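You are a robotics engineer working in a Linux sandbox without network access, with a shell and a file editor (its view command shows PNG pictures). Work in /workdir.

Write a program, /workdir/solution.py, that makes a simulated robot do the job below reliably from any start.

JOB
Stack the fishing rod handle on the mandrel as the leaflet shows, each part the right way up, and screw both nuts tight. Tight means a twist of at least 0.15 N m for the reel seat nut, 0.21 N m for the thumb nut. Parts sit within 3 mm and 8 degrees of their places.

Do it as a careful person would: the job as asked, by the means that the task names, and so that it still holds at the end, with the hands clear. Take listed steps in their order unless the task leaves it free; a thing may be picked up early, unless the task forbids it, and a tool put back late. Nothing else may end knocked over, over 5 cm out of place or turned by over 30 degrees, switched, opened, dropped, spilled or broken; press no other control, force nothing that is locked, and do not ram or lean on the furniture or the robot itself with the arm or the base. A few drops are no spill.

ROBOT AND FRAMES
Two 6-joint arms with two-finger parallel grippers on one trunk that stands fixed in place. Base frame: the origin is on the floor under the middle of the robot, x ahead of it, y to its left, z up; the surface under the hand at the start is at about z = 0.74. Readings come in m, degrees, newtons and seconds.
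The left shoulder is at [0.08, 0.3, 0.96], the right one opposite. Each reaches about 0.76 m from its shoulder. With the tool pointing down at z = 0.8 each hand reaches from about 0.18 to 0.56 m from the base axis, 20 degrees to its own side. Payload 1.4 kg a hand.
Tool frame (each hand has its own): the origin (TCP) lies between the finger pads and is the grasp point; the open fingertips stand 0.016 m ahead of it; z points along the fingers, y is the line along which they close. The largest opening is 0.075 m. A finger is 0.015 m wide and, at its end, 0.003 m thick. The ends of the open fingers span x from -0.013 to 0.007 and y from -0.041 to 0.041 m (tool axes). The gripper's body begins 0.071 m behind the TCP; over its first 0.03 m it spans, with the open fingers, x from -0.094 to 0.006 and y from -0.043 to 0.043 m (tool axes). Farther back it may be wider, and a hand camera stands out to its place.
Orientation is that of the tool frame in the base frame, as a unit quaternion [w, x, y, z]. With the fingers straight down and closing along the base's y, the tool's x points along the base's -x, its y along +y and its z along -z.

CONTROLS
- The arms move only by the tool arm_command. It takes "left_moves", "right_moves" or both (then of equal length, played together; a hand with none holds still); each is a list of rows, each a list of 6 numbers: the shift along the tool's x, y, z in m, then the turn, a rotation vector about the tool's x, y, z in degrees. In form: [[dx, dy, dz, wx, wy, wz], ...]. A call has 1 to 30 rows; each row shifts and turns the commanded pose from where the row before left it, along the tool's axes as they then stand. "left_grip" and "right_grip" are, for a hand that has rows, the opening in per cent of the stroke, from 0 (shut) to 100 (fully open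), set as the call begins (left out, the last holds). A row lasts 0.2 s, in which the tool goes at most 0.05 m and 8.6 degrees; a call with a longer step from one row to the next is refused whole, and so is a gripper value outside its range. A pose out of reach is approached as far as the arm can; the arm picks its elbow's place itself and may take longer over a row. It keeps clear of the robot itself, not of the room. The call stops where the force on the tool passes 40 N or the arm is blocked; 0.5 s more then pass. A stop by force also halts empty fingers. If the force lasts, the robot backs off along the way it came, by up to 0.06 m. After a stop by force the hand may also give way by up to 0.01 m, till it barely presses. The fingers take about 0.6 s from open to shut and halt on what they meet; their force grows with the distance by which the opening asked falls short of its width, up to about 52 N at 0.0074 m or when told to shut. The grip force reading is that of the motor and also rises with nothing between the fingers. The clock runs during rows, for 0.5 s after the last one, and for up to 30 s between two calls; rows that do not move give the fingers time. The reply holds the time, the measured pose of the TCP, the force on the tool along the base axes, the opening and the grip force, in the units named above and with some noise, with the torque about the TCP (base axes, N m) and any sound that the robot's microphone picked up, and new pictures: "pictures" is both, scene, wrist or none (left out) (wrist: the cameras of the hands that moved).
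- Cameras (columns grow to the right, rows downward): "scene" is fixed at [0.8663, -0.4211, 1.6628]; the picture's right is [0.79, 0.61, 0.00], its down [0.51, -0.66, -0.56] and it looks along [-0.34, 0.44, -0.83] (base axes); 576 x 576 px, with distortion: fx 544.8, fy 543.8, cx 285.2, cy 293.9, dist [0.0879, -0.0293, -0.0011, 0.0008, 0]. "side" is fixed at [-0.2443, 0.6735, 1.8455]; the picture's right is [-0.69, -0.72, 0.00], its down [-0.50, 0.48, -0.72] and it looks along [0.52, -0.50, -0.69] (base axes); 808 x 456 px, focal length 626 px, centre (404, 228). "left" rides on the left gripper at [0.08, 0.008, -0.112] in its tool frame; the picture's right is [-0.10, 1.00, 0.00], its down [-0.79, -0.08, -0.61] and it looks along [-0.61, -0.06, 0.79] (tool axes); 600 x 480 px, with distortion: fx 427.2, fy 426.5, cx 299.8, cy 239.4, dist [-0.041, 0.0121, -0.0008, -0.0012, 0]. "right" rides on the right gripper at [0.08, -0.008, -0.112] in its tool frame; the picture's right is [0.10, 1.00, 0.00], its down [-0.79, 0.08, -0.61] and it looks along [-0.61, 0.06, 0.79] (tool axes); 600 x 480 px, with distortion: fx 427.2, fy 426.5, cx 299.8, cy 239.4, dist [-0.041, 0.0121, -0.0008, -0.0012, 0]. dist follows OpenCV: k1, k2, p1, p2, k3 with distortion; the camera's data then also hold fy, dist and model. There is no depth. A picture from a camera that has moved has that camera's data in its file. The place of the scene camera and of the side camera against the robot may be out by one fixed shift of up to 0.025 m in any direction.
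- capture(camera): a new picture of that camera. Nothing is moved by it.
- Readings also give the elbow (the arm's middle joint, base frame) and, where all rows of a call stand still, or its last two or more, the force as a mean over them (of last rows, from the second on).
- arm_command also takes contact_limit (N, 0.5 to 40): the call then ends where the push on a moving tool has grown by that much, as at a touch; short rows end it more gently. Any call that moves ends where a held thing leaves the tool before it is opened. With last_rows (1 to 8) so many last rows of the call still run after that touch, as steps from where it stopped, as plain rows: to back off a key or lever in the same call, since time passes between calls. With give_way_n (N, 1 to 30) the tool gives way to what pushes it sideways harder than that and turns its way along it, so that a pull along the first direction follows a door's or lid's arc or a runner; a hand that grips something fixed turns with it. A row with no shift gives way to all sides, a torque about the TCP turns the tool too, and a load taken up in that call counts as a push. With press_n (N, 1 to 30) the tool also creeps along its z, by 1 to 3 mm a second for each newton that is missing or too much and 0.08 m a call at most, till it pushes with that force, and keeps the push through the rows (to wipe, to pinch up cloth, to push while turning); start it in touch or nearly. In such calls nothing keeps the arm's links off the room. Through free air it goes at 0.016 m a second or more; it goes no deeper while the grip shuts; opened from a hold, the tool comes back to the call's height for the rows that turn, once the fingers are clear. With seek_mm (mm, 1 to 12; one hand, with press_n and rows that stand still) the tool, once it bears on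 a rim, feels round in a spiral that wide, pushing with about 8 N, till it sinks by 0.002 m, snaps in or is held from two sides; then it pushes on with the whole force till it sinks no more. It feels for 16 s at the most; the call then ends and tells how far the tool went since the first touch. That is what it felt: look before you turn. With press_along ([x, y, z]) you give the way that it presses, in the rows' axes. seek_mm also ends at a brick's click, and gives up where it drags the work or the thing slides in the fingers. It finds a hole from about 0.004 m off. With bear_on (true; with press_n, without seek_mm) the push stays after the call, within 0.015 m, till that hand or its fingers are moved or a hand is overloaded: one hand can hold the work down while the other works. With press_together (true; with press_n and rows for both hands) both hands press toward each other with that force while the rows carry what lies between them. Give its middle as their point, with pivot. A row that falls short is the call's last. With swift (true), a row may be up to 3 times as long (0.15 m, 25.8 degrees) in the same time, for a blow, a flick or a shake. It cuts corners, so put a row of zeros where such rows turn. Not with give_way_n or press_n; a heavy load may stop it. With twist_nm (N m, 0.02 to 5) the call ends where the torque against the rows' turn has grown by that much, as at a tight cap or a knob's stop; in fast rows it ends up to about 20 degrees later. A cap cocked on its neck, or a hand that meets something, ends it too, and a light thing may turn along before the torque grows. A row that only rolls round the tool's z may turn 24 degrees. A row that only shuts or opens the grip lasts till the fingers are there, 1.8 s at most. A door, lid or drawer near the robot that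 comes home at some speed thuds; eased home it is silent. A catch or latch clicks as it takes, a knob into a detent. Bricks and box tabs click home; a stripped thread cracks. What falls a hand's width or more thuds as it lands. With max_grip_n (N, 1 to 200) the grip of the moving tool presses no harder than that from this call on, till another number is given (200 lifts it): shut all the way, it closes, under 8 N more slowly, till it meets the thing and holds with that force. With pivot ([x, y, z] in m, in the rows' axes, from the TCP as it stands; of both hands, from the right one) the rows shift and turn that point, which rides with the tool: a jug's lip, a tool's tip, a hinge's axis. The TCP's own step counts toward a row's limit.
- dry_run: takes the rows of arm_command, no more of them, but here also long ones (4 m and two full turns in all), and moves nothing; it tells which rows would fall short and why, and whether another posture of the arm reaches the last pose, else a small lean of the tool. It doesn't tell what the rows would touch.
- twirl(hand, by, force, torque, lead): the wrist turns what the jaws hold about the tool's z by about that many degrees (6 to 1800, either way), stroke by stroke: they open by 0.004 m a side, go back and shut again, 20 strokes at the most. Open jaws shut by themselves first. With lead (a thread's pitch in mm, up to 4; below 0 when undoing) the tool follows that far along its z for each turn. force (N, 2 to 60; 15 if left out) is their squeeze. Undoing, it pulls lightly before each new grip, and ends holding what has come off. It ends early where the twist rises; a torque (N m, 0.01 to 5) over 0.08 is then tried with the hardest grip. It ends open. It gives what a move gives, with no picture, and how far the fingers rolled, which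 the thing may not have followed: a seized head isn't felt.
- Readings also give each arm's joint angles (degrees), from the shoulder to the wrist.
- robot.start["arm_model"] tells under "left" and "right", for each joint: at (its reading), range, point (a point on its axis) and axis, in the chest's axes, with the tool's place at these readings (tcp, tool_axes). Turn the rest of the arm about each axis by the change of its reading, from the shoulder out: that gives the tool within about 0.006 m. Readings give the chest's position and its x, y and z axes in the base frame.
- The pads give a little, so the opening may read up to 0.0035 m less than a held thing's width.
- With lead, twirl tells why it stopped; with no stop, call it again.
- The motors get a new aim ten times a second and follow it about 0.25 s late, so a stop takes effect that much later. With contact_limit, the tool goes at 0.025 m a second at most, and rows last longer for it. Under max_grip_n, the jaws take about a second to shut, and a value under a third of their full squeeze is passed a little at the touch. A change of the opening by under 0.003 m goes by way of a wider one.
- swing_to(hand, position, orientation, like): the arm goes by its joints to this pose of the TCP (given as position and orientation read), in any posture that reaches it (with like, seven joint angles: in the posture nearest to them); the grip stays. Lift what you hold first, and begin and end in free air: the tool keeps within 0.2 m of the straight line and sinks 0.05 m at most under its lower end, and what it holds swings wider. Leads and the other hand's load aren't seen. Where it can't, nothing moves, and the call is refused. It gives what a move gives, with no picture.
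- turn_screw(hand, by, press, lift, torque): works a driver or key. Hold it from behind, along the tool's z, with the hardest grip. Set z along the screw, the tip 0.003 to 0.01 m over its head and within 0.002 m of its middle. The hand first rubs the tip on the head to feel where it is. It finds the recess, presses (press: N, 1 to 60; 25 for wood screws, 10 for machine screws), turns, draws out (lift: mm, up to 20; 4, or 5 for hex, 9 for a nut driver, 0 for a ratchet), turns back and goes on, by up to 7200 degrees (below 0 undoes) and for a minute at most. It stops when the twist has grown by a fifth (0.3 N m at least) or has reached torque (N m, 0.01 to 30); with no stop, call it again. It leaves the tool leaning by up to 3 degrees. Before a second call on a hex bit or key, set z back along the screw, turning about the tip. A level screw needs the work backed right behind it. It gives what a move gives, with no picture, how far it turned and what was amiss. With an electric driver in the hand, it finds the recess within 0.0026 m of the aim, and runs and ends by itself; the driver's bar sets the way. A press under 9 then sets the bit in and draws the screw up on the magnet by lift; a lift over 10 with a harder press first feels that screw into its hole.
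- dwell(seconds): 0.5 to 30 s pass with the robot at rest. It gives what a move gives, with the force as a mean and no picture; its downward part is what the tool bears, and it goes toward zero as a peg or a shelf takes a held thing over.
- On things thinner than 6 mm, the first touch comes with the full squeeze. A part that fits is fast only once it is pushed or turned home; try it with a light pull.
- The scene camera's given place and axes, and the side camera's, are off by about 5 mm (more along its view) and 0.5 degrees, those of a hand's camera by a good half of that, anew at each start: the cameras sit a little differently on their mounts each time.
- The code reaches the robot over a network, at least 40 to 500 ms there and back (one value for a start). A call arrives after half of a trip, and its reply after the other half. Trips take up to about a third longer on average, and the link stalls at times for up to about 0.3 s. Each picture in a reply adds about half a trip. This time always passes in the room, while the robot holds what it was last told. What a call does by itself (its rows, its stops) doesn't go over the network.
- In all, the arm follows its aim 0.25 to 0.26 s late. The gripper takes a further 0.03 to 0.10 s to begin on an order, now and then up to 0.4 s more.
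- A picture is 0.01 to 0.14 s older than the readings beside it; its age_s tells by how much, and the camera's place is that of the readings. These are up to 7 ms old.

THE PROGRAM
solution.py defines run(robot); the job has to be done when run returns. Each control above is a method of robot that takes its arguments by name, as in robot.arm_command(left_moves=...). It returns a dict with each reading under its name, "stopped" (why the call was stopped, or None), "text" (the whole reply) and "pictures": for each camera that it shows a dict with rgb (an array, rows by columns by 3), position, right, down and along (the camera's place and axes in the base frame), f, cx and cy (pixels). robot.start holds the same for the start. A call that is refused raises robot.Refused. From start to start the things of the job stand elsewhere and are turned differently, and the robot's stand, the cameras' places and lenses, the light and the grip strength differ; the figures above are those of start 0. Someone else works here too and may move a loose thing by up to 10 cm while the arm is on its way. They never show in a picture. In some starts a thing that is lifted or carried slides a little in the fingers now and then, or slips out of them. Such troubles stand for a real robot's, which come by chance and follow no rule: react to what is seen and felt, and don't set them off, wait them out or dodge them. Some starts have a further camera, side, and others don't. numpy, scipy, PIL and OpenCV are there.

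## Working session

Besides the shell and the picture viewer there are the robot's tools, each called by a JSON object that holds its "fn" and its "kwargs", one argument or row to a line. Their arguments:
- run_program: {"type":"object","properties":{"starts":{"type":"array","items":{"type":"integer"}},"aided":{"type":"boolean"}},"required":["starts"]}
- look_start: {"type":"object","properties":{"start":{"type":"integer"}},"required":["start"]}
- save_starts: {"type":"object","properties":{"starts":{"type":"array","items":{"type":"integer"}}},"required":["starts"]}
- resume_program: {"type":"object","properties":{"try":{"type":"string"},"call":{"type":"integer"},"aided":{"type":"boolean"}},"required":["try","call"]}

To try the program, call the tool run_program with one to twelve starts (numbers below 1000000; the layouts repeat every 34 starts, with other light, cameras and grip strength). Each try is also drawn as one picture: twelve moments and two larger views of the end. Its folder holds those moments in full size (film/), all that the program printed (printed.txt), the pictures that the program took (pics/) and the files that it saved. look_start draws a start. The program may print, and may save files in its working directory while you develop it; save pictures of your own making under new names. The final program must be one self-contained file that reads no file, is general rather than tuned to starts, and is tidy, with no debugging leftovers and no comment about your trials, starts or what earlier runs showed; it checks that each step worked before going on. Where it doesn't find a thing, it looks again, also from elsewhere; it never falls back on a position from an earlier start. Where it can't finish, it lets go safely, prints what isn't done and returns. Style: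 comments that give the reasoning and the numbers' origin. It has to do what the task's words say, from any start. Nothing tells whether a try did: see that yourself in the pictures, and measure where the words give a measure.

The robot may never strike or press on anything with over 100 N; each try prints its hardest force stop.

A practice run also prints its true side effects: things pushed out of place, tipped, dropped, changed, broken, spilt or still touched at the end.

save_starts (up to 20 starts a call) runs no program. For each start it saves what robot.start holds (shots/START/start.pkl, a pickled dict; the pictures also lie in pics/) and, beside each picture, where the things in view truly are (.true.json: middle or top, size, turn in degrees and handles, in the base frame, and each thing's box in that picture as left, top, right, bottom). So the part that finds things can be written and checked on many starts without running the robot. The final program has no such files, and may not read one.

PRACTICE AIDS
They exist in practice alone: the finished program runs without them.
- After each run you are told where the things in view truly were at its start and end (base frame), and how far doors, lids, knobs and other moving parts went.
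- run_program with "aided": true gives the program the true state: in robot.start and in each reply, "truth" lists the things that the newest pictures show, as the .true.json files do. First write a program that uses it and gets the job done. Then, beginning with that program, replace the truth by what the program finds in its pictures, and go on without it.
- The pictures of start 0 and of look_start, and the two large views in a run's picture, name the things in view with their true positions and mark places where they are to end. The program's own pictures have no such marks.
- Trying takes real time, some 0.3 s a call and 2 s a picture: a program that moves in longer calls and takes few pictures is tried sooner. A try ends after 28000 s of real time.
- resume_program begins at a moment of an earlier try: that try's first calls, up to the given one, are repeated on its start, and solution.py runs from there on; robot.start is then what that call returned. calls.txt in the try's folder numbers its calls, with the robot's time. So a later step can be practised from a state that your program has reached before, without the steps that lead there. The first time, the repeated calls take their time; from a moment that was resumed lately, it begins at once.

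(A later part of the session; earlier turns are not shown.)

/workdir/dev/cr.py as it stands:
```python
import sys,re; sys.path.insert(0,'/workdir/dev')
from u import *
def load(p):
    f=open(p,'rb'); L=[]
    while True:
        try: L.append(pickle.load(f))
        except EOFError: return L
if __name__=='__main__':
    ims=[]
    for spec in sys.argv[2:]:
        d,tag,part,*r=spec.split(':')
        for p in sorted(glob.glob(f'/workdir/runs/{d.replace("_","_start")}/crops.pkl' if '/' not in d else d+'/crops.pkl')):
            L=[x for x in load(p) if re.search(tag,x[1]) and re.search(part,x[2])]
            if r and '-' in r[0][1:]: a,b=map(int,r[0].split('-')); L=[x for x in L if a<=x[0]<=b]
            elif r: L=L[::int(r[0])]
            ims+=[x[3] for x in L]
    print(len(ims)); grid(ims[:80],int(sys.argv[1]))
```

```bash
cd /workdir && cat src/i_job.py; cat dev/dbg2.py; cat dev/ed.py
```

```text
# ------------------------------------------------------------------ picking

ROD_CLEARING_TILT = 57  # from this tilt on, the gripper's body passes behind the rod


def grasp_pose(foot, low, yaw, tilt):
    """The tool with its fingertips' lower corner 1 mm past an upright axis and low mm over foot."""
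    return tool_pose(foot + MM * (heading(yaw) + low * UP), yaw, tilt) @ pose([-5.5 * MM, 0, -16 * MM])


def grip_height(part, foot):
    """The fingertips can reach below a thin part only while it lies on its strip."""
    return part.low if abs(foot[2] - STRIP_Z) < 4 * MM else max(part.low, 0.0)


def hover_pose(foot, yaw):
    """From here the camera looks down at about 37 degrees on a part, below the fingertips."""
    return tool_pose(foot - 35 * MM * heading(yaw) + 80 * MM * UP, yaw, 36)


def plan_pick(bench, part, failed):
    """The arm, yaw and tilt with the most room round the part, and a free view of it."""
    foot, obstacles = bench.places[part], bench.obstacles(but=[part])
    low = grip_height(part, foot)
    near = [(shape, at) for shape, at in bench.things([part]) if np.linalg.norm(at - foot) < 0.16]

    def cost(arm, yaw, tilt):
        again = sum(arm is before and abs(yaw - was) < 10 for before, was, _ in failed)
        stretch = np.linalg.norm(foot - arm.points[0])
        return abs(yaw - arm.bearing(foot)) / 100 + max(52 - tilt, 0) / 20 + abs(52 - tilt) / 60 + 3 * stretch + again

    def penalty(plan):
        arm, yaw, tilt = plan
        grasp, hover = grasp_pose(foot, low, yaw, tilt), hover_pose(foot, yaw)
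        over_tip = bench.on_axis(TIP_Z + 20 * MM)
        if not arm.reaches(grasp, *between(grasp, hover, 30 * MM, 90), grasp_pose(over_tip, low, arm.bearing(over_tip), tilt)):
            return np.inf
        eye = apply(grasp, [80 * MM, 0, -112 * MM]) + 18 * MM * UP
        hidden = sum(shape.hides(part.shape.cloud() + foot - at, eye - at).mean() for shape, at in near)
        return (2 * hidden + obstacles.crowding(hover, part.opening, 25 * MM)
                + max(obstacles.crowding(grasp, gap, 14 * MM) for gap in (part.opening, 2 * part.shape.radius)))

    plans = [(arm, arm.bearing(foot) + turn, tilt) for arm in bench.arms if foot[1] * arm.sign > -0.12
             for turn in range(-84, 85, 6) for tilt in (58, 52, 49, 46, 40)]
    total, plan = cheapest([(cost(*plan), plan) for plan in plans], penalty)
    say("plan", plan[0].side, round(plan[1]), round(plan[1] - plan[0].bearing(foot)), plan[2], round(penalty(plan), 2))  #DEV
    return plan


def sight(bench, arm, part, foot, reach):
    """A sighting of the part near foot; someone may have moved it while the arm was on its way."""
    view = bench.look(arm, part)
    seen = locate(view, part.shape, pose(foot), reach, 10 * MM)
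    fault = colour_fault(view, part, seen.frame)
    show(view, f"c{fault:.1f}", (part.shape, seen))  #DEV
    say("sight", round(seen.score, 2), round(fault, 2), (seen.frame[:3, 3] - foot) * 1e3)  #DEV
    if seen.score - 0.05 * fault < 0.55:
        bench.forget(part)
        raise Trouble("it isn't where it was")
    return Sighting(view, part, seen)


def pick(bench, part, arm, yaw, tilt):
    foot = bench.places[part]
    low = grip_height(part, foot)
    bench.make_room(arm, foot)
    bench.travel(arm, hover_pose(foot, yaw), part.opening)
    steep = sight(bench, arm, part, foot, 10 * MM)
    foot = along_ray(steep.view, steep.frame()[:3, 3], foot[2])
    try:
        # The second view is nearly level, and tells the part's height as this arm has it.
        arm.settle(grasp_pose(foot, low + 18, yaw, tilt), 4 * MM)
        foot = triangulate([steep, sight(bench, arm, part, foot, 5 * MM)])
        say("foot", foot * 1e3, (foot - bench.places[part]) * 1e3)  #DEV
        keep(bench, "foot", foot)  #DEV
        surprise, bench.places[part] = foot - bench.places[part], foot
        if np.linalg.norm(surprise) > 10 * MM or abs(surprise[2]) > 5 * MM:
            raise Trouble("it stands elsewhere than planned")
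        arm.settle(grasp_pose(foot, low + 4, yaw, tilt), 1.5 * MM)
        if arm.settle(grasp_pose(foot, low, yaw, tilt), 1.5 * MM) > 5 * MM:
            raise Trouble("the fingers don't get down round it")
        arm.close(part.squeeze)
        if not arm.holds(part):
            arm.open(part.opening)
            raise Trouble("the fingers didn't close on it")
        # Closing centres the part between the fingers.
        tool = arm.true_pose()
        foot = foot + tool[:3, 1] * (tool[:3, 1] @ (tool[:3, 3] - foot))
        arm.load, arm.grip = part, inverse(tool) @ pose(foot, np.radians(yaw) * UP)
        arm.origin = bench.forget(part), yaw
    finally:
        arm.move(drawn_back(arm.true_pose(), 0, 45 * MM), step=15 * MM)
    arm.check_load()


def put_back(bench, arm):
    """Stands the load where it was picked up."""
    part, (foot, yaw) = arm.load, arm.origin
    bench.make_room(arm, foot)
    bench.travel(arm, arm.carrying(foot + 45 * MM * UP, yaw))
    arm.move(arm.carrying(foot, yaw), step=8 * MM)
    arm.open(part.opening)
    bench.places[part] = foot
    arm.move(arm.carrying(foot + 45 * MM * UP, yaw), step=15 * MM)


# ----------------------------------------------------------------- stacking

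def tilt_of(frame):
    return np.degrees(np.arccos(-frame[2, 2]))


def pitch_needed(arm, foot):
    """By how much the fingers must rise for the gripper's body, 66 mm behind the TCP, to miss the rod."""
    tool = arm.carrying(foot, 0)
    if (TIP_Z - tool[2, 3]) * -tool[2, 2] < 64 * MM:
        return 0.0
    return max(ROD_CLEARING_TILT - tilt_of(tool), 0.0)


def watch_pose(bench, arm, yaw):
    """Where the other hand's camera sees the tip from below, square to the working hand."""
    yaw += 90 * arm.sign
    return tool_pose(bench.on_axis(0.975) - 110 * MM * heading(yaw), yaw, 50)


def plan_stacking(bench, arm):
    """The yaw at which the hand has most room, down at the load's place in the stack."""
    part = arm.load
    home = bench.on_axis(part.home_z)
    obstacles = bench.obstacles(but=[MANDREL] + PARTS[:PARTS.index(part)])

    def penalty(yaw):
        release = arm.carrying(home, yaw, pitch_needed(arm, home))
        if not (arm.reaches(release, arm.carrying(bench.on_axis(TIP_Z + 10 * MM), yaw))
                and arm.other.reaches(watch_pose(bench, arm, yaw))):
            return 20.0
        return sum(obstacles.crowding(drawn_back(release, back, back), part.opening, 14 * MM) for back in (0, 20 * MM))

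    return cheapest([(abs(turn) / 50, arm.bearing(home) + turn) for turn in range(-30, 31, 10)], penalty)[1]


def measure(bench, arm, post, top):
    """Updates the load's pose in the fingers; returns where this arm has the post's top.

    Each camera tells only what lies across its line of sight, and it tells that against
    the post in the same picture, so the error in the camera's own place drops out.
    """
    shape = arm.load.shape
    own, side = (bench.look(hand, MANDREL, SEAT) for hand in (arm, arm.other))
    misses = []
    for view in own, side:
        across = sight_axes(view, top)[0]
        seen = locate(view, post.shape, pose(top), 6 * MM, 2 * MM)
        misses.append(across * (across @ (seen.frame[:3, 3] - top)) * (seen.score > 0.45))
        view.post = seen  #DEV
    top = top + misses[0]
    side.nudge = misses[0] - misses[1]
    # Between flat pads a part can slide, and turn about the line along which they close.
    pitches = np.radians(np.arange(-20, 21, 5))[:, None] * arm.true_pose()[:3, 1]
    front = locate(own, shape, arm.held(), 3 * MM, 7 * MM, pitches)
    flank = locate(side, shape, front.frame, 7 * MM, 2.5 * MM)
    across, up, _ = sight_axes(side, top)
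    shift = flank.frame[:3, 3] - front.frame[:3, 3]
    side.nudge = side.nudge - up * (up @ shift)
    both = fit([own, side], shape, moved(front.frame, across * (across @ shift)), [MM] * 3 + [0.05] * 3, (2, 2, 1.5))
    change = difference(both.frame, arm.held())  #DEV
    say("measure", np.array([own.post.score, side.post.score, front.score, flank.score, both.score]) * 100, np.array(misses)[:, :2].ravel() * 1e3, change[0] * 1e3, np.degrees(change[1]))  #DEV
    keep(bench, "held", (both.frame, top))  #DEV
    for view in own, side: show(view, "held", (shape, both), (post.shape, Fit(pose(top), view.post.score, None)))  #DEV
    if front.score < 0.5:
        raise Trouble("it sits askew in the fingers")
    arm.grip = inverse(arm.true_pose()) @ both.frame
    return top


def align(bench, arm, post, top, yaw):
    """Brings the load upright over the post; returns where this arm has the post's top."""
    for _ in range(3):
        before = arm.carrying(top + 7 * MM * UP, yaw)
        arm.settle(before, 2 * MM)
        arm.check_load()
        top = measure(bench, arm, post, top)
        shift, turn = difference(arm.carrying(top + 7 * MM * UP, yaw), before)
        if np.linalg.norm(shift) < 4 * MM and np.linalg.norm(turn) < np.radians(7):
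            break
    arm.settle(arm.carrying(top + 3 * MM * UP, yaw), 0.7 * MM)
    return top


def wiggle(arm, frame, first, last):
    """Presses down with 2 N while a sideways force, growing from first to last (N), goes twice round."""
    forces = [size * heading(angle) for size, angle in zip(np.linspace(first, last, 12), range(0, 720, 60))]
    arm.move(*[arm.pushing(frame, force - 2.0 * UP) for force in forces + [0.0]])
    arm.check_load()


def slide(arm, top, yaw, until, pitch):
    """Takes the load's foot down over a post till it is about that far below the top; tells if it got there."""
    def depth():
        return top[2] - arm.held()[2, 3]

    def path(down):
        # From 20 mm on, the post holds the part upright, so it turns between the pads.
        return arm.carrying(top - down * UP, yaw, np.interp(down, [20 * MM, 60 * MM], [0, pitch]))

    side_forces = [(0.2, 1.0), (0.8, 1.4), (1.2, 1.8)]
    for _ in range(12):
        before = depth()
        # Short steps at the mouth: a part that catches there is pressed with 1 N for each 2 mm.
        goal = min(until, max(before, 0) + (7 * MM if before < 9 * MM else 3 * before))
        arm.move(*[path(down) for down in np.arange(goal, before, -20 * MM)[::-1]],
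                 step=np.clip(before / 2, 3 * MM, 21 * MM))
        arm.check_load()
        stalled = depth() < (max(before, 0) + goal) / 2
        say("slide", round(before * 1e3, 1), round(depth() * 1e3, 1), round(until * 1e3, 1), int(stalled), (arm.held()[:2, 3] - top[:2]) * 1e3)  #DEV
        if np.linalg.norm(arm.held()[:2, 3] - top[:2]) > 10 * MM:
            break
        # Sag, and the part's turn between the pads, leave the depth a few mm in doubt.
        if depth() > max(until - (10 if stalled else 4) * MM, 5.5 * MM):
            return True
        if stalled:
            if not side_forces:
                break
            wiggle(arm, path(depth()), *side_forces.pop(0))
    return False


def slip_over(bench, arm, post, top, yaw, end_z):
    """Slips the load over a post and down to end_z; returns where this arm has the post's top."""
    top = np.r_[top[:2], post.z]
    for _ in range(4):
        top = align(bench, arm, post, top, yaw)
        if slide(arm, top, yaw, post.z - end_z, pitch_needed(arm, bench.on_axis(end_z))):
            return top
        arm.move(arm.true_pose(), arm.carrying(top + 7 * MM * UP, yaw), step=8 * MM)
        arm.check_load()
    raise Trouble("it doesn't go on")


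def stack(bench, arm):
    """Carries the load to the mandrel and down as far as it slides."""
    part = arm.load
    yaw = plan_stacking(bench, arm)
    bench.go_and_wait(arm.other, watch_pose(bench, arm, yaw))
    top = bench.on_axis(TIP_Z)
    try:
        bench.travel(arm, arm.carrying(top + 20 * MM * UP, yaw))
        if part.post is BARREL:
            top = slip_over(bench, arm, TIP, top, yaw, BARREL.z + 10 * MM)
        # Fingers that reach below a thin part let it go with their corners level with the stack.
        slip_over(bench, arm, part.post, top, yaw, part.rest_z + max(-part.low, 0.0) * MM)
        enough = 0.42
    except Trouble as trouble:
        if arm.load:
            arm.move(moved(arm.true_pose(), max(TIP_Z + 20 * MM - arm.held()[2, 3], 0) * UP), step=10 * MM)
            raise
        # A part that leaves the fingers may go down the rod by itself, but that must be plain to see.
        print(f"{part.name}: {trouble}")
        enough = 0.58
    let_go(arm, part)
    if not any(likeness_on_rod(bench, hand, part) > enough for hand in (arm, arm.other)):
        raise Trouble("it isn't on the rod")
    bench.places[part] = bench.on_axis(part.home_z)


def let_go(arm, part):
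    """Opens, and draws back slantwise so that the fingers leave the rod and the camera the table."""
    arm.open(part.opening)
    arm.correct()
    arm.move(drawn_back(arm.true_pose(), 40 * MM, 25 * MM), step=15 * MM)


def likeness_on_rod(bench, arm, part):
    """0 to 1: how well the part shows at the height to which it slides."""
    foot = bench.on_axis(part.rest_z)
    if np.linalg.norm(arm.true_pose()[:3, 3] - foot - part.low * MM * UP) > 0.085:
        bench.make_room(arm, foot)
        bench.travel(arm, drawn_back(grasp_pose(foot, part.low, arm.bearing(foot), 55), 50 * MM, 25 * MM), part.opening)
    view = bench.look(arm, MANDREL)
    seen = locate(view, part.shape, pose(foot + MM * UP), 4 * MM, 3 * MM)
    show(view, "home", (part.shape, seen))  #DEV
    say("home", part.name, round(seen.score, 2), (seen.frame[:3, 3] - foot) * 1e3, round(colour_fault(view, part, seen.frame), 2))  #DEV
    return seen.score - 0.2 * colour_fault(view, part, seen.frame)


# ----------------------------------------------------------------- screwing

RUNNING_SQUEEZE = 25  # N: enough for the twist to show when the nut seats


class Screwing:
    """Runs a nut down by swinging the whole hand round the rod, stroke by stroke."""

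    def __init__(self, bench, nut):
        self.bench, self.nut = bench, nut
        self.foot = bench.on_axis(nut.rest_z)
        # The arm nearer to the mandrel has the wider swing.
        self.arm = min(bench.arms, key=lambda arm: np.linalg.norm(arm.points[0] - self.foot))
        self.holder = self.arm.other if nut.post is BARREL else None
        self.holder_yaw = 80 * self.arm.sign
        swing = [yaw for yaw in self.arm.bearing(self.foot) + np.arange(-58, 55, 4)
                 if self.arm.reaches(self.at(yaw)) and not (self.holder and abs(yaw - self.holder_yaw) < 90)]
        self.first, self.last = max(swing), min(swing)

    def at(self, yaw):
        return grasp_pose(self.foot, self.nut.low, yaw, 50 if self.holder else 55)

    def arc(self, start, end):
        return np.linspace(start, end, int(abs(end - start) / 7.5) + 2)[1:]

    def run(self):
        arm, holder = self.arm, self.holder
        try:
            if holder:
                self.hold_seat()
            else:
                self.bench.park(arm.other)
            self.bench.travel(arm, drawn_back(self.at(self.first), 40 * MM, 25 * MM), self.nut.opening)
            arm.settle(self.at(self.first), 1.5 * MM)
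            self.run_down()
        finally:
            let_go(arm, self.nut)
            if holder:
                holder.open(50 * MM)
                holder.move(drawn_back(holder.true_pose(), 65 * MM, 20 * MM), step=15 * MM)

    def hold_seat(self):
        """The seat is loose on the rod: level fingers hold its collar, under the other hand."""
        holder, collar = self.holder, self.bench.on_axis(SEAT.home_z)
        holds = [drawn_back(grasp_pose(collar, low, self.holder_yaw, 88), -8 * MM) for low in (3.0, 5.0, 1.0, 7.0)]
        self.bench.travel(holder, drawn_back(holds[0], 60 * MM, 10 * MM), 50 * MM)
        for hold in holds:
            holder.settle(hold, 1.5 * MM)
            holder.close(200)
            say("holder gap", holder.reading.gap)  #DEV
            # The trim ring below is 4 mm wider than the collar, the insert above 2 mm narrower.
            if -1.8 * MM < holder.reading.gap - 2 * SEAT.shape.radius < 1.5 * MM:
                return
            holder.open(50 * MM)
        raise Trouble("the seat's collar can't be held")

    def regrip(self, squeeze):
        """Opens, swings back to the stroke's beginning, and closes at the nut's present height."""
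        arm = self.arm
        arm.open(2 * self.nut.shape.radius + 11 * MM)
        arm.move(*[self.at(angle) for angle in self.arc(self.yaw_now(), self.first)], rest=1)
        view = self.bench.look(arm, self.nut, MANDREL)
        seen = locate(view, self.nut.shape, pose(self.foot), 4 * MM, 2.5 * MM)
        show(view, "nut", (self.nut.shape, seen))  #DEV
        say("nut", round(seen.score, 2), (seen.frame[:3, 3] - self.foot) * 1e3, round((self.foot[2] - self.nut.home_z) * 1e3, 1), true_now(self.nut.name), true_now("reel seat"))  #DEV
        if seen.score > 0.6:
            self.foot[2] = max((self.foot[2] + seen.frame[2, 3]) / 2, self.nut.home_z - MM)
        if np.linalg.norm(difference(self.at(self.first), arm.true_pose())[0]) > 2 * MM:
            arm.correct()
            arm.settle(self.at(self.first), 1.5 * MM)
        arm.close(squeeze)

    def yaw_now(self):
        closing = self.arm.true_pose()[:3, 1]
        return np.degrees(np.arctan2(-closing[0], closing[1]))

    def run_down(self):
        arm, nut = self.arm, self.nut
        # Twice the strokes that the thread's length needs: the nut lags the fingers a little.
        strokes = (nut.rest_z - nut.home_z) / (nut.thread.pitch * MM) * 360 / (self.first - self.last)
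        for stroke in range(int(2 * strokes)):
            self.regrip(RUNNING_SQUEEZE)
            press = 2.0 * (stroke < 2 or self.foot[2] > nut.rest_z - MM)
            stopped = arm.move(*[arm.pushing(self.at(angle), -press * UP) for angle in self.arc(self.first, self.last)],
                               twist_nm=0.15)
            self.foot[2] -= 0.9 * nut.thread.pitch * MM * (self.first - self.yaw_now()) / 360
            say("stroke", round(self.first - self.yaw_now()), arm.reading.torque[2], stopped)  #DEV
            if (stopped or stroke > 1.25 * strokes) and self.tighten():
                if self.foot[2] > nut.home_z + 5 * MM:
                    raise Trouble("it is fast before its seat")
                return
        raise Trouble("it doesn't get tight")

    def tighten(self):
        """Turns on with the hardest grip, 2 degrees at a time; tells whether the twist came."""
        self.regrip(200)
        beyond = []
        for turned in range(2, 51, 2):
            self.arm.move(self.at(self.first - turned))
            beyond.append(self.arm.reading.torque[2] - self.nut.thread.tight)
            self.bench.look(self.arm)  #DEV
            say("tighten", turned, self.arm.reading.torque[2], round(self.first - self.yaw_now(), 1), true_now(self.nut.name), true_now("reel seat"))  #DEV
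            # The reading holds up to 0.1 N m of joint friction; the rest is margin.
            if beyond[-1] > 0.25 or len(beyond) >= 6 and min(beyond[-6:]) > 0.12:
                return True
        return False


# ------------------------------------------------------------------ the job

def fit_part(bench, part):
    """Gets one part from the bench onto the handle, starting over if a step fails."""
    failed = []
    for _ in range(8):
        say("==", part.name)  #DEV
        if part not in bench.places:
            bench.search(part)
        plan = plan_pick(bench, part, failed)
        arm = plan[0]
        try:
            pick(bench, part, *plan)
            return stack(bench, arm)
        except Trouble as trouble:
            print(f"{part.name}: {trouble}")
            failed.append(plan)
            if arm.load:
                put_back(bench, arm)
    raise Trouble("eight attempts failed")


def run(robot):
    robot = spy(robot)  #DEV
    bench = Bench(robot)
    to_do = list(PARTS)
    try:
        bench.survey()
        while to_do:
            fit_part(bench, to_do[0])
            if to_do[0].thread:
                Screwing(bench, to_do[0]).run()
            to_do.pop(0)
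        print("All parts are stacked and both nuts are tight.")
    except (Trouble, robot.Refused) as trouble:
        print(f"Stopped: {trouble}. Not done: {', '.join(part.name for part in to_do)}.")
    for arm in bench.arms:
        try:
            if arm.load:
                put_back(bench, arm)
            bench.park(arm)
        except (Trouble, robot.Refused) as trouble:
            print(f"The {arm.side} hand isn't parked: {trouble}.")


import pickle as _pickle, time as _time, builtins as _b, os as _os
np.set_printoptions(precision=1,suppress=True,linewidth=200)
_f=open('out.txt','w'); _S=[None]; _k=open('keep.pkl','wb'); _c=open('crops.pkl','wb'); _part=['']
def say(*a):
    if a[0]=='==': _part[0]=a[1]
    _b.print(*a,file=_f,flush=True)
def print(*a): say('PRINT',*a); _b.print(*a)
def keep(bench,tag,data):
    if tag=='survey': data=([a.errors for a in bench.arms],[(p.name,f) for p,f in bench.places.items()],[(s.part.name,s.view.arm.side,s.above,s.frame()[:3,3]-bench.places[s.part],sight_axes(s.view,bench.places[s.part]+s.above*UP)) for s in data])
    _pickle.dump((tag,_S[0].n,_part[0],data),_k); _k.flush()
def true_now(name): return [(t['centre'],t['yaw'],t['tilt']) for t in _S[0].truth if t['name']==name]
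def show(view,text,*items,size=160):
    U=[view.pixels(seen_outline(view,sh,f.frame,1.5*MM)[0]) for sh,f in items]
    sh,f=items[0]; h=min(sh.height,.03); q=apply(inverse(view.camera()),apply(f.frame,[0,0,h/2-.004*(len(items)-1)])); c=view.pixels(q); half=view.focal[0]*.026/max(q[2],.05)
    k=size/2/half; A=np.array([[-k,0,size/2+k*c[0]],[0,-k,size/2+k*c[1]]])
    im=np.clip(cv2.warpAffine(view.rgb,A,(size,size),flags=cv2.INTER_CUBIC)*1.25,0,255).astype(np.uint8)
    for u,col in zip(U,[(255,0,255),(0,255,255)]):
        for p in u@A[:,:2].T+A[:,2]:
            if abs(p).max()<5000: cv2.circle(im,(int(p[0]*16),int(p[1]*16)),6,col,-1,cv2.LINE_AA,4)
    cv2.putText(im,f'{_S[0].n} {text} '+' '.join(f'{f.score*100:.0f}' for _,f in items),(2,11),0,0.38,(0,0,0),2,cv2.LINE_AA)
    cv2.putText(im,f'{_S[0].n} {text} '+' '.join(f'{f.score*100:.0f}' for _,f in items),(2,11),0,0.38,(255,255,0),1,cv2.LINE_AA)
    _pickle.dump((_S[0].n,text,_part[0],im),_c); _c.flush()
class _Spy:
    def __init__(s,r): s.r=r; s.start=r.start; s.Refused=r.Refused; s.n=0; s.t0=_time.time(); s.f=open('log.pkl','wb'); s.truth=[]; s.note('start',{},r.start)
    def note(s,name,kw,rep):
        if rep.get('pictures'): s.truth=rep.get('truth',[])
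        if _os.environ.get('NOLOG'): return
        q=dict(rep); q['pictures']={c:{**p,'rgb':cv2.imencode('.png',np.asarray(p['rgb']))[1]} for c,p in rep.get('pictures',{}).items()}
        _pickle.dump((name,kw,q),s.f); s.f.flush()
    def __getattr__(s,name):
        def call(**kw):
            rep=getattr(s.r,name)(**kw); s.n+=1; s.note(name,kw,rep)
            o=f'  #{s.n} {name[:3]} t{rep.get("time_s",0):.0f}/{_time.time()-s.t0:.0f}'
            for k in('left','right'):
                if k+'_moves' in kw and k+'_position' in rep: o+=f" {k[0].upper()}{len(kw[k+'_moves'])} {np.array(rep[k+'_position'])*1e3} F{np.array(rep[k+'_contact_force'])} Tz{rep[k+'_torque'][2]} g{rep[k+'_finger_gap']*1e3:.1f}/{rep[k+'_finger_force']:.0f}"
            extra=[l for l in rep['text'].split('\n') if not l.startswith(('time_s','left_','right_','chest','left joints','right joints','pictures','truth','taken','stops so far'))]
            say(o,*rep.get('pictures',{}),*extra)
            return rep
        return call
def spy(r): _S[0]=_Spy(r); return _S[0]
import re
def sub(path,a,b):
    s=open(path).read(); assert s.count(a)==1,(path,s.count(a),a); open(path,'w').write(s.replace(a,b))
def block(path,a,z,b):
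    s=open(path).read(); i=s.index(a); j=s.index(z,i) if z else len(s); open(path,'w').write(s[:i]+b+s[j:])
```

```bash
cd /workdir && ls runs | tail -12; ls runs/020_start11; tail -25 runs/020_start11/out.txt | cut -c1-260; cat runs/020_start11/printed.txt | tail; cat dev/sl.py; cat dev/dr.py
```

```text
017_start7
017_start9
018_start4
019_start4
020_start11
020_start15
020_start19
020_start20
020_start3
020_start4
021_start20
021_start7
calls.txt
crops.pkl
film
film.png
keep.pkl
log.pkl
out.txt
pics
printed.txt
solution.py
plan right 9 0 52 0.01
travel right ((0, 0), (0, 4), (4, 4)) 3.6 [0. 0. 0.]
  #285 arm t420/774 R9 [ 375.  -251.1  821.2] F[0.2 0.4 0.3] Tz0.0 g42.0/0
  #286 cap t0/776 right
sight 0.93 0.02 [ 2.3  0.3 -1.1]
  #287 arm t422/777 R5 [ 405.9 -249.2  774.1] F[0.2 0.3 2.4] Tz-0.01 g42.0/0
  #288 cap t0/779 right
sight 0.83 0.35 [ 4.   0.5 -2.3]
foot [ 413.8 -244.1  747.1] [ 3.6  0.3 -2. ]
  #289 arm t424/780 R2 [ 407.9 -248.9  758.4] F[-0.1 -0.1  1.3] Tz0.01 g42.0/0
  #290 arm t424/781 R1 [ 408.6 -248.4  757.4] F[ 0.  -0.5 -0.9] Tz-0.02 g42.0/0
  #291 arm t425/781 R1 [ 408.7 -249.1  753.9] F[-0.7 -0.4  0.8] Tz-0.06 g42.0/0
  #292 arm t426/782 R1 [ 408.5 -247.9  752.7] F[-0.8 -0.1  1. ] Tz0.01 g42.0/0
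  #293 arm t428/786 R1 [ 408.4 -248.   752.8] F[-0.7  0.7 -1.4] Tz0.0 g25.3/7
  #294 arm t430/788 R3 [ 408.8 -248.1  796.2] F[ 0.9 -0.4 -1.6] Tz-0.05 g21.0/0
travel left ((0, 0), (0, 4), (4, 4)) 1.0 [0. 0. 0.]
  #295 arm t431/788 L4 [455.4  84.3 961. ] F[-0.7  0.6  1. ] Tz0.05 g75.0/0 stopped in row 1 (right hand): the held thing left the tool; the commanded pose is now the measured one
PRINT sliding hood: stopped in row 1 (right hand): the held thing left the tool; the commanded pose is now the measured one
travel right ((0, 0), (0, 6), (6, 6)) 0.2 [0. 0. 0.]
  #296 arm t432/789 R2 [ 408.1 -248.   795.8] F[ 0.  -0.2  0.1] Tz-0.01 g0.3/0
PRINT Stopped: it left the fingers. Not done: sliding hood, cushion ring, reel seat nut, tapered foregrip, winding check, clamp washer, thumb nut.
travel left ((0, 0), (0, 4), (4, 4)) 4.0 [0. 0. 0.]
  #297 arm t435/791 L10 [323.5 343.7 950. ] F[ 1.1 -0.1  1. ] Tz0.03 g75.0/0
travel right ((0, 0), (0, 6), (6, 6)) 2.6 [0. 0. 0.]
  #298 arm t437/793 R7 [ 317.9 -342.   939.4] F[ 0.7 -0.9 -1.2] Tz0.03 g75.0/0
sliding hood: stopped in row 1 (right hand): the held thing left the tool; the commanded pose is now the measured one
Stopped: it left the fingers. Not done: sliding hood, cushion ring, reel seat nut, tapered foregrip, winding check, clamp washer, thumb nut.
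import sys,glob,re
for p in sorted(glob.glob(f'/workdir/runs/{sys.argv[1]}/out.txt')):
    print(p.split('/')[-2]); line=''
    for l in open(p):
        w=l.split()
        if l.startswith('=='):
            if line: print(line[:230])
            line=' '+''.join(x[:4] for x in w[1:])[-8:].ljust(8)
        elif l.startswith('plan'): line+=f' {w[1][0]}{w[4]}'
        elif l.startswith('measure'): line+=' M'
        elif l.startswith('slide'): line+=f' {float(w[2]):.0f}'+('*'*int(w[4]))+(f'/{float(w[3]):.0f}' if float(w[2])>float(w[3])-7 else '')
        elif l.startswith('PRINT'): line+=' !'+l.split(':')[-1].strip()[:25]
        elif l.startswith('home'): line+=' H'+re.search(r'[\d.]+ \[',l)[0][1:-2]+' '+l.split(']')[0].split()[-1]
    print(line[:230])
import sys; sys.path.insert(0,'/workdir/dev')
from rp import *
for nm in sys.argv[1:]:
    r=Run(nm)
    for k,n,part,l in r.events:
        if k=='PRINT' and re.search('left the|isn.t where|didn.t close',l):
            def tr(rng):
                for m in rng:
                    t=[(t['centre'],t['yaw'],t['tilt']) for t in r.L[m][2].get('truth',[]) if t['name']==part and r.L[m][2]['pictures']]
                    if t: return t
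            m=n
            while 'left_position' not in r.L[m][2]: m-=1
            q=r.L[m]; s='left' if 'left_moves' in q[1] else 'right'
            print(nm,n,l[6:40],q[2][s+'_position'],(q[2]['stopped'] or '')[11:17],len(q[1][s+'_moves']),tr(range(n-1,-1,-1)),'->',tr(range(n+1,len(r.L))))
```

```bash
cd /workdir && cat dev/fake.py; cat dev/rp.py; grep -h "left the tool" -B1 -A2 runs/0*/out.txt | cut -c1-220 | head -70
```

```text
"""Crude offline stand-in for the robot: only to catch coding and planning errors."""
import sys,os,time; sys.path.insert(0,'/workdir/dev')
from u import *
s=int(sys.argv[1]); trouble=sys.argv[2] if len(sys.argv)>2 else ''
os.makedirs(f'/tmp/fake{s}',exist_ok=True); os.chdir(f'/tmp/fake{s}'); os.environ['NOLOG']='1'
exec(compile(open('/workdir/solution.py').read(),'/workdir/solution.py','exec'))
class Fake:
    class Refused(Exception): pass
    def __init__(f):
        f.start=start(s); f.K={k:Linkage(f.start,k) for k in('left','right')}; f.T={k:a.reading.pose.copy() for k,a in f.K.items()}; f.gap={k:.075 for k in f.K}
        f.cam={k:View(a,f.start['pictures'][k]).in_tool for k,a in f.K.items()}; f.held={}; f.t=0; f.P={}; f.blocks=[(BASE,pose([.5,.06,BASE_Z],UP*np.pi/2))]; f.tq={k:0 for k in f.K}; f.rng=np.random.RandomState(s); f.close=[]; f.on={}; f.done=set()
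        TR=sorted(truth(s),key=lambda t:t['centre'][1])
        for p in PARTS:
            t=[t for t in TR if t['name']==p.name]
            if not t: _b.print('no truth',p.name); sys.exit()
            t=t[0]; TR.remove(t); f.P[p]=pose([*t['centre'][:2],p.level])
            if p.level==STRIP_Z: f.blocks.append((STRIP,pose(f.P[p][:3,3],UP*np.radians(t['yaw']+90))))
        f.M=pose([.5,.06,FLANGE_Z])
    def reply(f,stopped=None):
        r=dict(time_s=f.t,stopped=stopped,text='',pictures={})
        for k,a in f.K.items():
            j,ok=a.solve(f.T[k]); J=np.zeros(7); J[a.JOINTS]=np.degrees(j)
            if not ok: f.close.append((-99,'reach',_part[0]))
            r.update({k+'_position':f.T[k][:3,3],k+'_orientation':np.roll(Rotation.from_matrix(f.T[k][:3,:3]).as_quat(),1),k+'_joint angles':J,k+'_finger_gap':f.gap[k],k+'_finger_force':0,k+'_contact_force':[0,0,0],k+'_torque':[0,0,f.tq[k]]})
        return r
    def arm_command(f,**kw):
        k='left' if 'left_moves' in kw else 'right'; o='left' if k=='right' else 'right'; rows=kw[k+'_moves']; assert 0<len(rows)<=30
        g=kw.get(k+'_grip')
        if g is not None:
            f.gap[k]=g*.00075
            if g==0:
                c=apply(f.T[k],[.0055,0,.016]); cand=[p for p,F in f.P.items() if np.linalg.norm((F[:3,3]-c)[:2])<(.011 if p is SEAT else .006) and -.0055<c[2]-F[2,3]<p.shape.height]
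                if cand:
                    p=min(cand,key=lambda p:min(abs(c[2]-f.P[p][2,3]-l*MM) for l in(p.low,2.5 if p is SEAT else p.low))); G=inverse(f.T[k])@f.P[p]; G[1,3]=0; f.held[k]=(p,G); f.gap[k]=.0166 if p is SEAT and c[2]-f.P[p][2,3]>.015 else 2*p.shape.radius
            elif k in f.held:
                p,G=f.held.pop(k); F=f.P[p]; f.tq[k]=0
                if np.linalg.norm(F[:2,3]-f.M[:2,3])<.003:
                    if not p.thread: f.P[p]=pose([.5,.06,p.home_z])
                else: f.P[p]=pose([*F[:2,3],p.level])
        f.t+=.7+.2*len(rows); stopped=None
        for r in rows:
            assert np.linalg.norm(r[:3])<=.05 and np.linalg.norm(r[3:])<=8.6
            T0=f.T[k]; f.T[k]=T0@pose(r[:3],np.radians(r[3:])); p=None
            if k in f.held:
                p,G=f.held[k]; F=f.T[k]@G
                if p.thread and p not in f.on and np.linalg.norm(F[:2,3]-f.M[:2,3])<.003 and F[2,3]<p.home_z+.0095: f.on[p]=.008
                if p in f.on:
                    f.on[p]+=difference(f.T[k],T0)[1][2]/2/np.pi*p.thread.pitch*MM*.9
                    if f.on[p]<0: f.on[p]=0; f.tq[k]+=.1; stopped='torque grew' if 'twist_nm' in kw else None
                    F=pose([.5,.06,p.home_z+f.on[p]])
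                f.P[p]=F
                if 'd' in trouble and p not in f.done and PARTS.index(p)%5==s%5 and F[2,3]>.8: f.done.add(p); del f.held[k]; f.gap[k]=0; f.P[p]=pose([*(F[:2,3]+.008),min(p.level,TRAY_Z)])
            for q,F in f.P.items():
                if 'm' in trouble and ('m',q) not in f.done and PARTS.index(q)%4==s%4 and np.linalg.norm(F[:3,3]-f.T[k][:3,3])<.05 and _part[0]==q.name and q.level!=STRIP_Z:
                    f.done.add(('m',q))
                    for _ in range(100):
                        n=F[:3,3]+.06*heading(f.rng.uniform(0,360))
                        if all(np.linalg.norm((n-G[:3,3])[:2])>.04 for G in f.P.values()) and np.linalg.norm((n-f.M[:3,3])[:2])>.1: f.P[q]=pose(n); break
            for T in between(T0,f.T[k],.01,4):
                for n,c in [(q.name,apply(F,CL[q])) for q,F in f.P.items() if q is not p and np.linalg.norm(F[:3,3]-T[:3,3])<.22 and np.linalg.norm(F[:2,3]-f.M[:2,3])>.01]+[('rod',apply(f.M,CL[ROD])),('hand',apply(f.T[o],CL['h']))]+[('block',apply(F,CL[b])) for b,F in f.blocks]:
                    d=hand_model(round(f.gap[k]/MM)).distance(apply(inverse(T),c)).min()
                    if d<.004: f.close.append((round(d*1e3,1),n,_part[0]))
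            if stopped: break
        return f.reply(stopped)
    def capture(f,camera):
        k=camera; C=f.T[k]@f.cam[k]; p=dict(f.start['pictures'][k]); p.update(position=C[:3,3],right=C[:3,0],down=C[:3,1],along=C[:3,2],dist=np.zeros(5))
        im=np.full((480,600,3),(150,190,200),np.uint8); I=inverse(C); items=[]; ring=np.array([heading(a) for a in range(0,360,10)])
        def add(P,col,d=None):
            q=apply(I,P)
            if q[:,2].min()>.01: items.append((np.linalg.norm(q.mean(0)) if d is None else d,len(items),proj(p,P),col)); return items[-1][0]
        for b,F in f.blocks:
            top=np.array([(x,y,0) for x in(-.5,.5) for y in(-.5,.5)])*b.size
            add(apply(F,np.r_[top,top-b.size[2]*UP]),(120,90,50),9); add(apply(F,top),(220,170,90),8)
        for q,sh,F in [(q,q.shape,F) for q,F in f.P.items()]+[(MANDREL,ROD,f.M)]:
            m,a,b=q.colour; g=m-(a-b)/3; col=np.exp([g+a,g,g-b])-10
            co=sh.corners.copy()
            if q is MANDREL: co[2,1]=max([0]+[G[2,3]+x.shape.height-FLANGE_Z for x,G in f.P.items() if np.linalg.norm(G[:2,3]-f.M[:2,3])<1e-6])
            if q is SEAT: co[2,1]=max([.015]+[G[2,3]+x.shape.height-F[2,3] for x,G in f.P.items() if x.shape.bore>.008 and np.linalg.norm(G[:2,3]-F[:2,3])<1e-6]); co[2,1]=min(co[2,1],.087)
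            for n,((r0,h0),(r1,h1)) in enumerate(zip(co,co[1:])):
                if h1==h0 or n==1 and q in(SEAT,MANDREL): continue
                d=add(apply(F,np.r_[ring*r0+h0*UP,ring*r1+h1*UP]),col,np.hypot(np.linalg.norm(F[:2,3]-C[:2,3]),np.clip(C[2,3],F[2,3]+h0,F[2,3]+h1)-C[2,3]))
                if d and C[2,3]>F[2,3]+h1:
                    add(apply(F,ring*r1+h1*UP),col*1.25,d)
                    if sh.bore: add(apply(F,ring*sh.bore+h1*UP),col*.4,d)
        for j in f.K:
            for P in hand_model(round(f.gap[j]/MM)).pieces[:9 if j==k else None]: add(apply(f.T[j],P),(25,25,28))
        for d,_,u,col in sorted(items,key=lambda i:(-i[0],i[1])):
            cv2.fillConvexPoly(im,cv2.convexHull((np.clip(u,-9000,9000)*16).astype(np.int32)),[float(c) for c in col],cv2.LINE_AA,4)
        p['rgb']=im; return dict(pictures={k:p},text='',stopped=None)
CL={x:getattr(x,'shape',x).cloud() for x in PARTS+[ROD,BASE,STRIP]}; CL['h']=hand_model(60).cloud()
f=Fake(); t=time.time()
if 's' not in trouble:
    def survey(b):
        b.places={p:F[:3,3].copy() for p,F in f.P.items()}; b.places[MANDREL]=f.M[:3,3].copy(); b.blocks=[apply(F,x.cloud()) for x,F in f.blocks]
        for a in b.arms: b.park(a)
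    Bench.survey=survey
run(f)
worst={}
for d,*k in f.close: worst[tuple(k)]=min(d,worst.get(tuple(k),9))
_b.print(s,'t',round(f.t),'cpu',round(time.time()-t),'calls',_S[0].n,[p.name for p in PARTS if abs(f.P[p][2,3]-p.home_z)>1e-4],{k:float(v) for k,v in worst.items()})
"""views of a logged run"""
import sys,re; sys.path.insert(0,'/workdir/dev')
from u import *
from cr import load
for _f in sorted(glob.glob('/workdir/src/[a-z]_*.py')): exec(compile(open(_f).read(),_f,'exec'))
def say(*a): pass
def show(*a,**k): pass
def keep(*a): pass
exec(open('/workdir/dev/core.py').read().split('def load6')[0].split('\n',3)[3])
class Run:
    def __init__(s,name):
        s.d='/workdir/runs/'+name.replace('_','_start'); s.L=load(s.d+'/log.pkl'); s.K=load(s.d+'/keep.pkl'); s.start=s.L[0][2]
        s.b=Bench(s); E,P,_=[k[3] for k in s.K if k[0]=='survey'][0]
        for a,e in zip(s.b.arms,E): a.set_errors(e)
        s.b.places={MANDREL:dict(P)['mandrel']}; s.P=P
        s.events=[]; n=0; part=''
        for l in open(s.d+'/out.txt'):
            if l.startswith('  #'): n=int(l.split()[0][1:])
            elif l.startswith('=='): part=l[3:].strip()
            else: s.events.append((l.split()[0],n,part,l.strip()))
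    def view(s,n,screens=()):
        m=n
        while 'left_position' not in s.L[m][2]: m-=1
        for a in s.b.arms: a.read(s.L[m][2])
        c,p=list(s.L[n][2]['pictures'].items())[0]; p=dict(p); p['rgb']=cv2.imdecode(p['rgb'],1); a=s.b.arms[c=='right']
        return View(a,p,a.other,screens)
  #137 arm t212/315 L6 [ 423.3  127.9 1023.5] F[-1.9  0.6 -0.9] Tz-0.06 g74.6/0
  #138 arm t214/318 R15 [ 425.7  -94.7 1022.8] F[1.1 0.7 1.4] Tz0.02 g0.0/40 right heard: thud stopped in row 9 (right hand): the held thing left the tool; the commanded pose is now the measured one
{'name': 'sliding hood', 'centre': [0.422, -0.277, 0.755], 'size': [0.027, 0.026, 0.013], 'yaw': -107.0, 'tilt': 0, 'foot_top_z': [0.749, 0.762]}
  #139 cap t0/319 left
--
  #69 arm t499/1018 R1 [501.2  65.5 971.7] F[ 0.  -0.7  0.4] Tz-0.02 g23.8/13
  #70 arm t502/1045 R12 [504.5  67.8 983.4] F[0.4 0.6 2.8] Tz0.04 g7.0/41 right stopped in row 11 (right hand): the held thing left the tool; the commanded pose is now the measured one
R turned ([0.5, 0.06, 0.955], -89.0, 0) ([0.5, 0.06, 0.922], 30.0, 0) 975.8 [7. 7. 4.] [-4.  1.  2.]
  #71 arm t504/1058 R4 [492.4  61.6 971.9] F[-0.9 -0.9 -0.3] Tz0.04 g34.0/0
--
R wig -6.256771505150027 ([0.5, 0.059, 1.021], -69.0, 0)
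  #42 arm t82/104 R13 [ 501.2   46.2 1025.8] F[0.6 1.8 2.3] Tz-0.17 g7.4/48 right stopped in row 13 (right hand): the held thing left the tool; the commanded pose is now the measured one
R wig2 -11.450629463573225 ([0.5, 0.06, 0.798], -95.0, 0)
  #43 arm t85/107 R8 [ 503.1   46.8 1012.8] F[-15.6 -12.1  23. ] Tz0.05 g7.2/47 right
--
R peck 0.4012515284192997
  #84 arm t135/177 L19 [ 510.1   57.4 1052. ] F[ 2.1 -2.1  0.9] Tz0.01 g12.0/0 left heard: thud stopped in row 4 (left hand): the held thing left the tool; the commanded pose is now the measured one
R wig 5.675651433907802 ([0.49, -0.02, 0.755], 67.0, 56)
  #85 arm t138/180 L13 [ 512.7   57.7 1042.7] F[ 1.8 -0.7  0.7] Tz-0.01 g0.1/0 left
--
  #27 arm t53/72 L8 [ 457.6  150.9 1046.3] F[-2.2  0.5 -1.6] Tz-0.05 g75.0/0
  #28 arm t56/74 R15 [ 412.6 -143.8  987.8] F[0.6 1.3 0. ] Tz0.06 g0.0/46 right heard: thud stopped in row 8 (right hand): the held thing left the tool; the commanded pose is now the measured one
R over ([0.417, -0.251, 0.755], -122.0, 0)
  #29 cap t0/75 left
--
travel left ((0, 0), (0, 9), (9, 6)) 8.1 [0.  0.1 1.4]
  #258 arm t413/953 L16 [ 477.2  151.7 1011.9] F[ 2.4 -0.5  1.2] Tz0.02 g0.0/2 heard: thud stopped in row 11 (left hand): the held thing left the tool; the commanded pose is now the measured one
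PRINT red burl ring: it left the fingers
== red burl ring
--
travel left ((0, 0), (0, 9), (9, 6)) 6.8 [0.  0.  1.2]
  #269 arm t429/976 L14 [ 458.7  136.3 1004.7] F[ 1.7 -0.5  1.2] Tz0.0 g0.0/8 heard: thud stopped in row 9 (left hand): the held thing left the tool; the commanded pose is now the measured one
PRINT red burl ring: it left the fingers
== red burl ring
--
travel right ((0, 0), (0, 9), (9, 6)) 7.5 [0.  0.  2.3]
  #457 arm t680/1362 R13 [ 475.7   43.9 1064.3] F[1.1 1.1 0. ] Tz-0.01 g0.0/0 heard: thud stopped in row 13 (right hand): the held thing left the tool; the commanded pose is now the measured one
PRINT cushion ring: it left the fingers
== cushion ring
--
tighten 20 0.0
  #618 arm t898/2370 R1 [494.8  52.9 971.4] F[-2.1 -1.   0.4] Tz-0.01 g24.3/56 stopped in row 1 (left hand): the held thing left the tool; the commanded pose is now the measured one
tighten 22 -0.01
  #619 arm t899/2375 R1 [494.1  53.2 971.9] F[1.  0.8 0.6] Tz0.02 g24.3/56
--
travel left ((0, 0), (0, 9), (9, 6)) 7.3 [0.  0.  1.1]
  #345 arm t555/1128 L15 [ 494.    66.4 1058. ] F[ 0.6 -0.6  1.1] Tz-0.05 g0.0/40 heard: thud stopped in row 15 (left hand): the held thing left the tool; the commanded pose is now the measured one
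PRINT cork ring: it left the fingers
== cork ring
--
slide 1.5 3.9 28.1 2 [-2.5 -0. ]
  #704 arm t1012/2849 R13 [ 489.1   50.6 1028.1] F[-1.  -0.8  1. ] Tz0.17 g6.8/23 stopped in row 6 (right hand): the held thing left the tool; the commanded pose is now the measured one
slide 3.9 12.3 28.1 0 [-6.9 -2.4]
  #705 arm t1013/2851 R4 [ 490.4   48.8 1031.4] F[  2.2   2.2 -12. ] Tz-0.07 g7.3/27
--
travel left ((0, 0), (0, 4), (4, 4)) 1.0 [0. 0. 0.]
  #295 arm t431/788 L4 [455.4  84.3 961. ] F[-0.7  0.6  1. ] Tz0.05 g75.0/0 stopped in row 1 (right hand): the held thing left the tool; the commanded pose is now the measured one
PRINT sliding hood: stopped in row 1 (right hand): the held thing left the tool; the commanded pose is now the measured one
travel right ((0, 0), (0, 6), (6, 6)) 0.2 [0. 0. 0.]
  #296 arm t432/789 R2 [ 408.1 -248.   795.8] F[ 0.  -0.2  0.1] Tz-0.01 g0.3/0
--
travel left ((0, 0), (0, 9), (9, 6)) 7.7 [0.  1.6 1.1]
  #578 arm t755/2016 L12 [424.  100.1 980.4] F[ 0.4  0.4 -0.5] Tz0.05 g0.0/37 stopped in row 8 (left hand): the held thing left the tool; the commanded pose is now the measured one
PRINT thumb nut: it left the fingers
  #579 arm t756/2017 L1 [424.2 100.1 980.3] F[ 0.8 -0.7 -0.7] Tz0.02 g45.7/0
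--
travel right ((0, 0), (0, 9), (9, 6)) 7.0 [0.  0.  1.2]
  #364 arm t515/958 R14 [ 552.9 -181.9  797.8] F[-2.4 -0.4 -0.1] Tz0.03 g0.0/44 stopped in row 1 (right hand): the held thing left the tool; the commanded pose is now the measured one
PRINT reel seat nut: it left the fingers
  #365 arm t516/959 R1 [ 553.9 -181.   798.4] F[-1.1 -0.6  0.4] Tz-0.01 g40.0/0
```

```bash
cd /workdir && grep -l "#618 arm t898" runs/*/out.txt; f=$(grep -l "#618 arm t898" runs/*/out.txt); grep -n "holder gap" $f; python3 dev/nuts.py '020_*' | cut -c1-250 | head -40; cat dev/tq.py
```

```text
runs/017_start1/out.txt
849:holder gap 0.0232
020_start11
020_start15
 hold23.2 |15x run0.08 stop@65 h2.9 T(h2.9 -52/-46) 14:-54/-46 17:-55/-46 8:-57/-46 13:-59/-46 8:-61/-46 13:-63/-46 17:-65/-46 15:-67/-46 20:-69/-46 26:-71/-47 41:-73/-47
 |21x run0.1 stop@42 h1.5 T(h1.3 119/-46) 57:119/-46
020_start19
 hold23.8 |15x run0.09 stop@47 h1.1 T(h0.7 -58/-46) 14:-58/-46 13:-60/-46 15:-62/-46 19:-64/-46 23:-66/-46 20:-67/-46 20:-68/-46 22:-68/-46 26:-69/-46 21:-69/-46 17:-69/-46 27:-69/-46 28:-70/-46 35:-72/-46 33:-74/-48 32:-76/-50 48:-78/-51
 |21x run0.1 stop@49 h0.7 T(h0.4 91/-51) 46:91/-51 34:91/-51 18:91/-51 30:91/-51 36:91/-51 49:91/-51
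020_start20
 hold24.0 |19x run0.11 stop@21 h3.1 T(h2.7 -56/-50) 9:-57/-50 16:-58/-50 15:-60/-50 24:-60/-50 13:-60/-50 25:-60/-50 35:-61/-50 25:-63/-52 18:-65/-54 17:-67/-56 15:-69/-58 7:-72/-60 18:-73/-61 22:-75/-63 29:-77/-64 29:-78/-65 38:-79/-65 41:-81/-66
 |30x run0.13 stop@6 h2.1 T(h2.2 -179/-65) 81:-179/-65
020_start3
 hold23.0 |15x run0.08 stop@35 h2.9 T(h2.5 -82/-64) 3:-83/-64 10:-86/-64 15:-87/-64 15:-89/-64 9:-91/-64 7:-93/-64 15:-95/-64 10:-97/-64 19:-99/-64 7:-101/-64 37:-103/-64 36:-104/-65 52:-105/-66
 |21x run0.07 stop@40 h2.2 T(h2.2 151/-66) 20:151/-66 49:151/-66
020_start4
 hold23.2 |15x run0.07 stop@20 h1.9 T(h1.8 -67/-64) 22:-68/-64 11:-70/-64 14:-71/-64 16:-73/-64 18:-75/-64 21:-77/-64 43:-79/-65
 |21x run0.07 stop@38 h1.8 T(h1.7 163/-65) 55:163/-65
import sys; sys.path.insert(0,'/workdir/dev')
from rp import *
np.set_printoptions(precision=2,suppress=True,linewidth=200)
for nm in sys.argv[1:]:
    r=Run(nm); tot={}; print(nm)
    for k,n,part,l in r.events:
        if k not in('nut','tighten'): continue
        Y=[int(y[1]) for y in re.findall(r'(\d\.\d+)\], (-?\d+)\.0, (\d+)\)',l)]
        rel=Y[0]-(Y[1] if 'seat' in part else 0)
        if part not in tot: tot[part]=[0,rel]
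        tot[part]=[tot[part][0]+(tot[part][1]-rel+60)%360-60,rel]
        if k=='tighten':
            q=r.L[n-1]; side='left' if 'left_moves' in q[1] else 'right'; a=r.b.arms[side=='right']; o=[]
            for h in (a,a.other):
                h.read(q[2]); F,T=h.reading.force,h.reading.torque; p=h.true_pose()[:3,3]
                fr,pts,ax=h.chain(h.reading.joints); jt=np.r_[np.cross(ax,fr[:3,3]-pts).T,ax.T].T@np.r_[F,T]
                o.append((F,T[2],T[2]+np.cross(p-r.b.on_axis(0),F)[2],jt))
            print(' ',part[:5],n,side[0],tot[part][0],'F',o[0][0].round(0),'Tz %.2f rod %.2f'%o[0][1:3],'j',o[0][3][3:],'holder %.2f %.2f'%o[1][1:3] if 'seat' in part else '')
```

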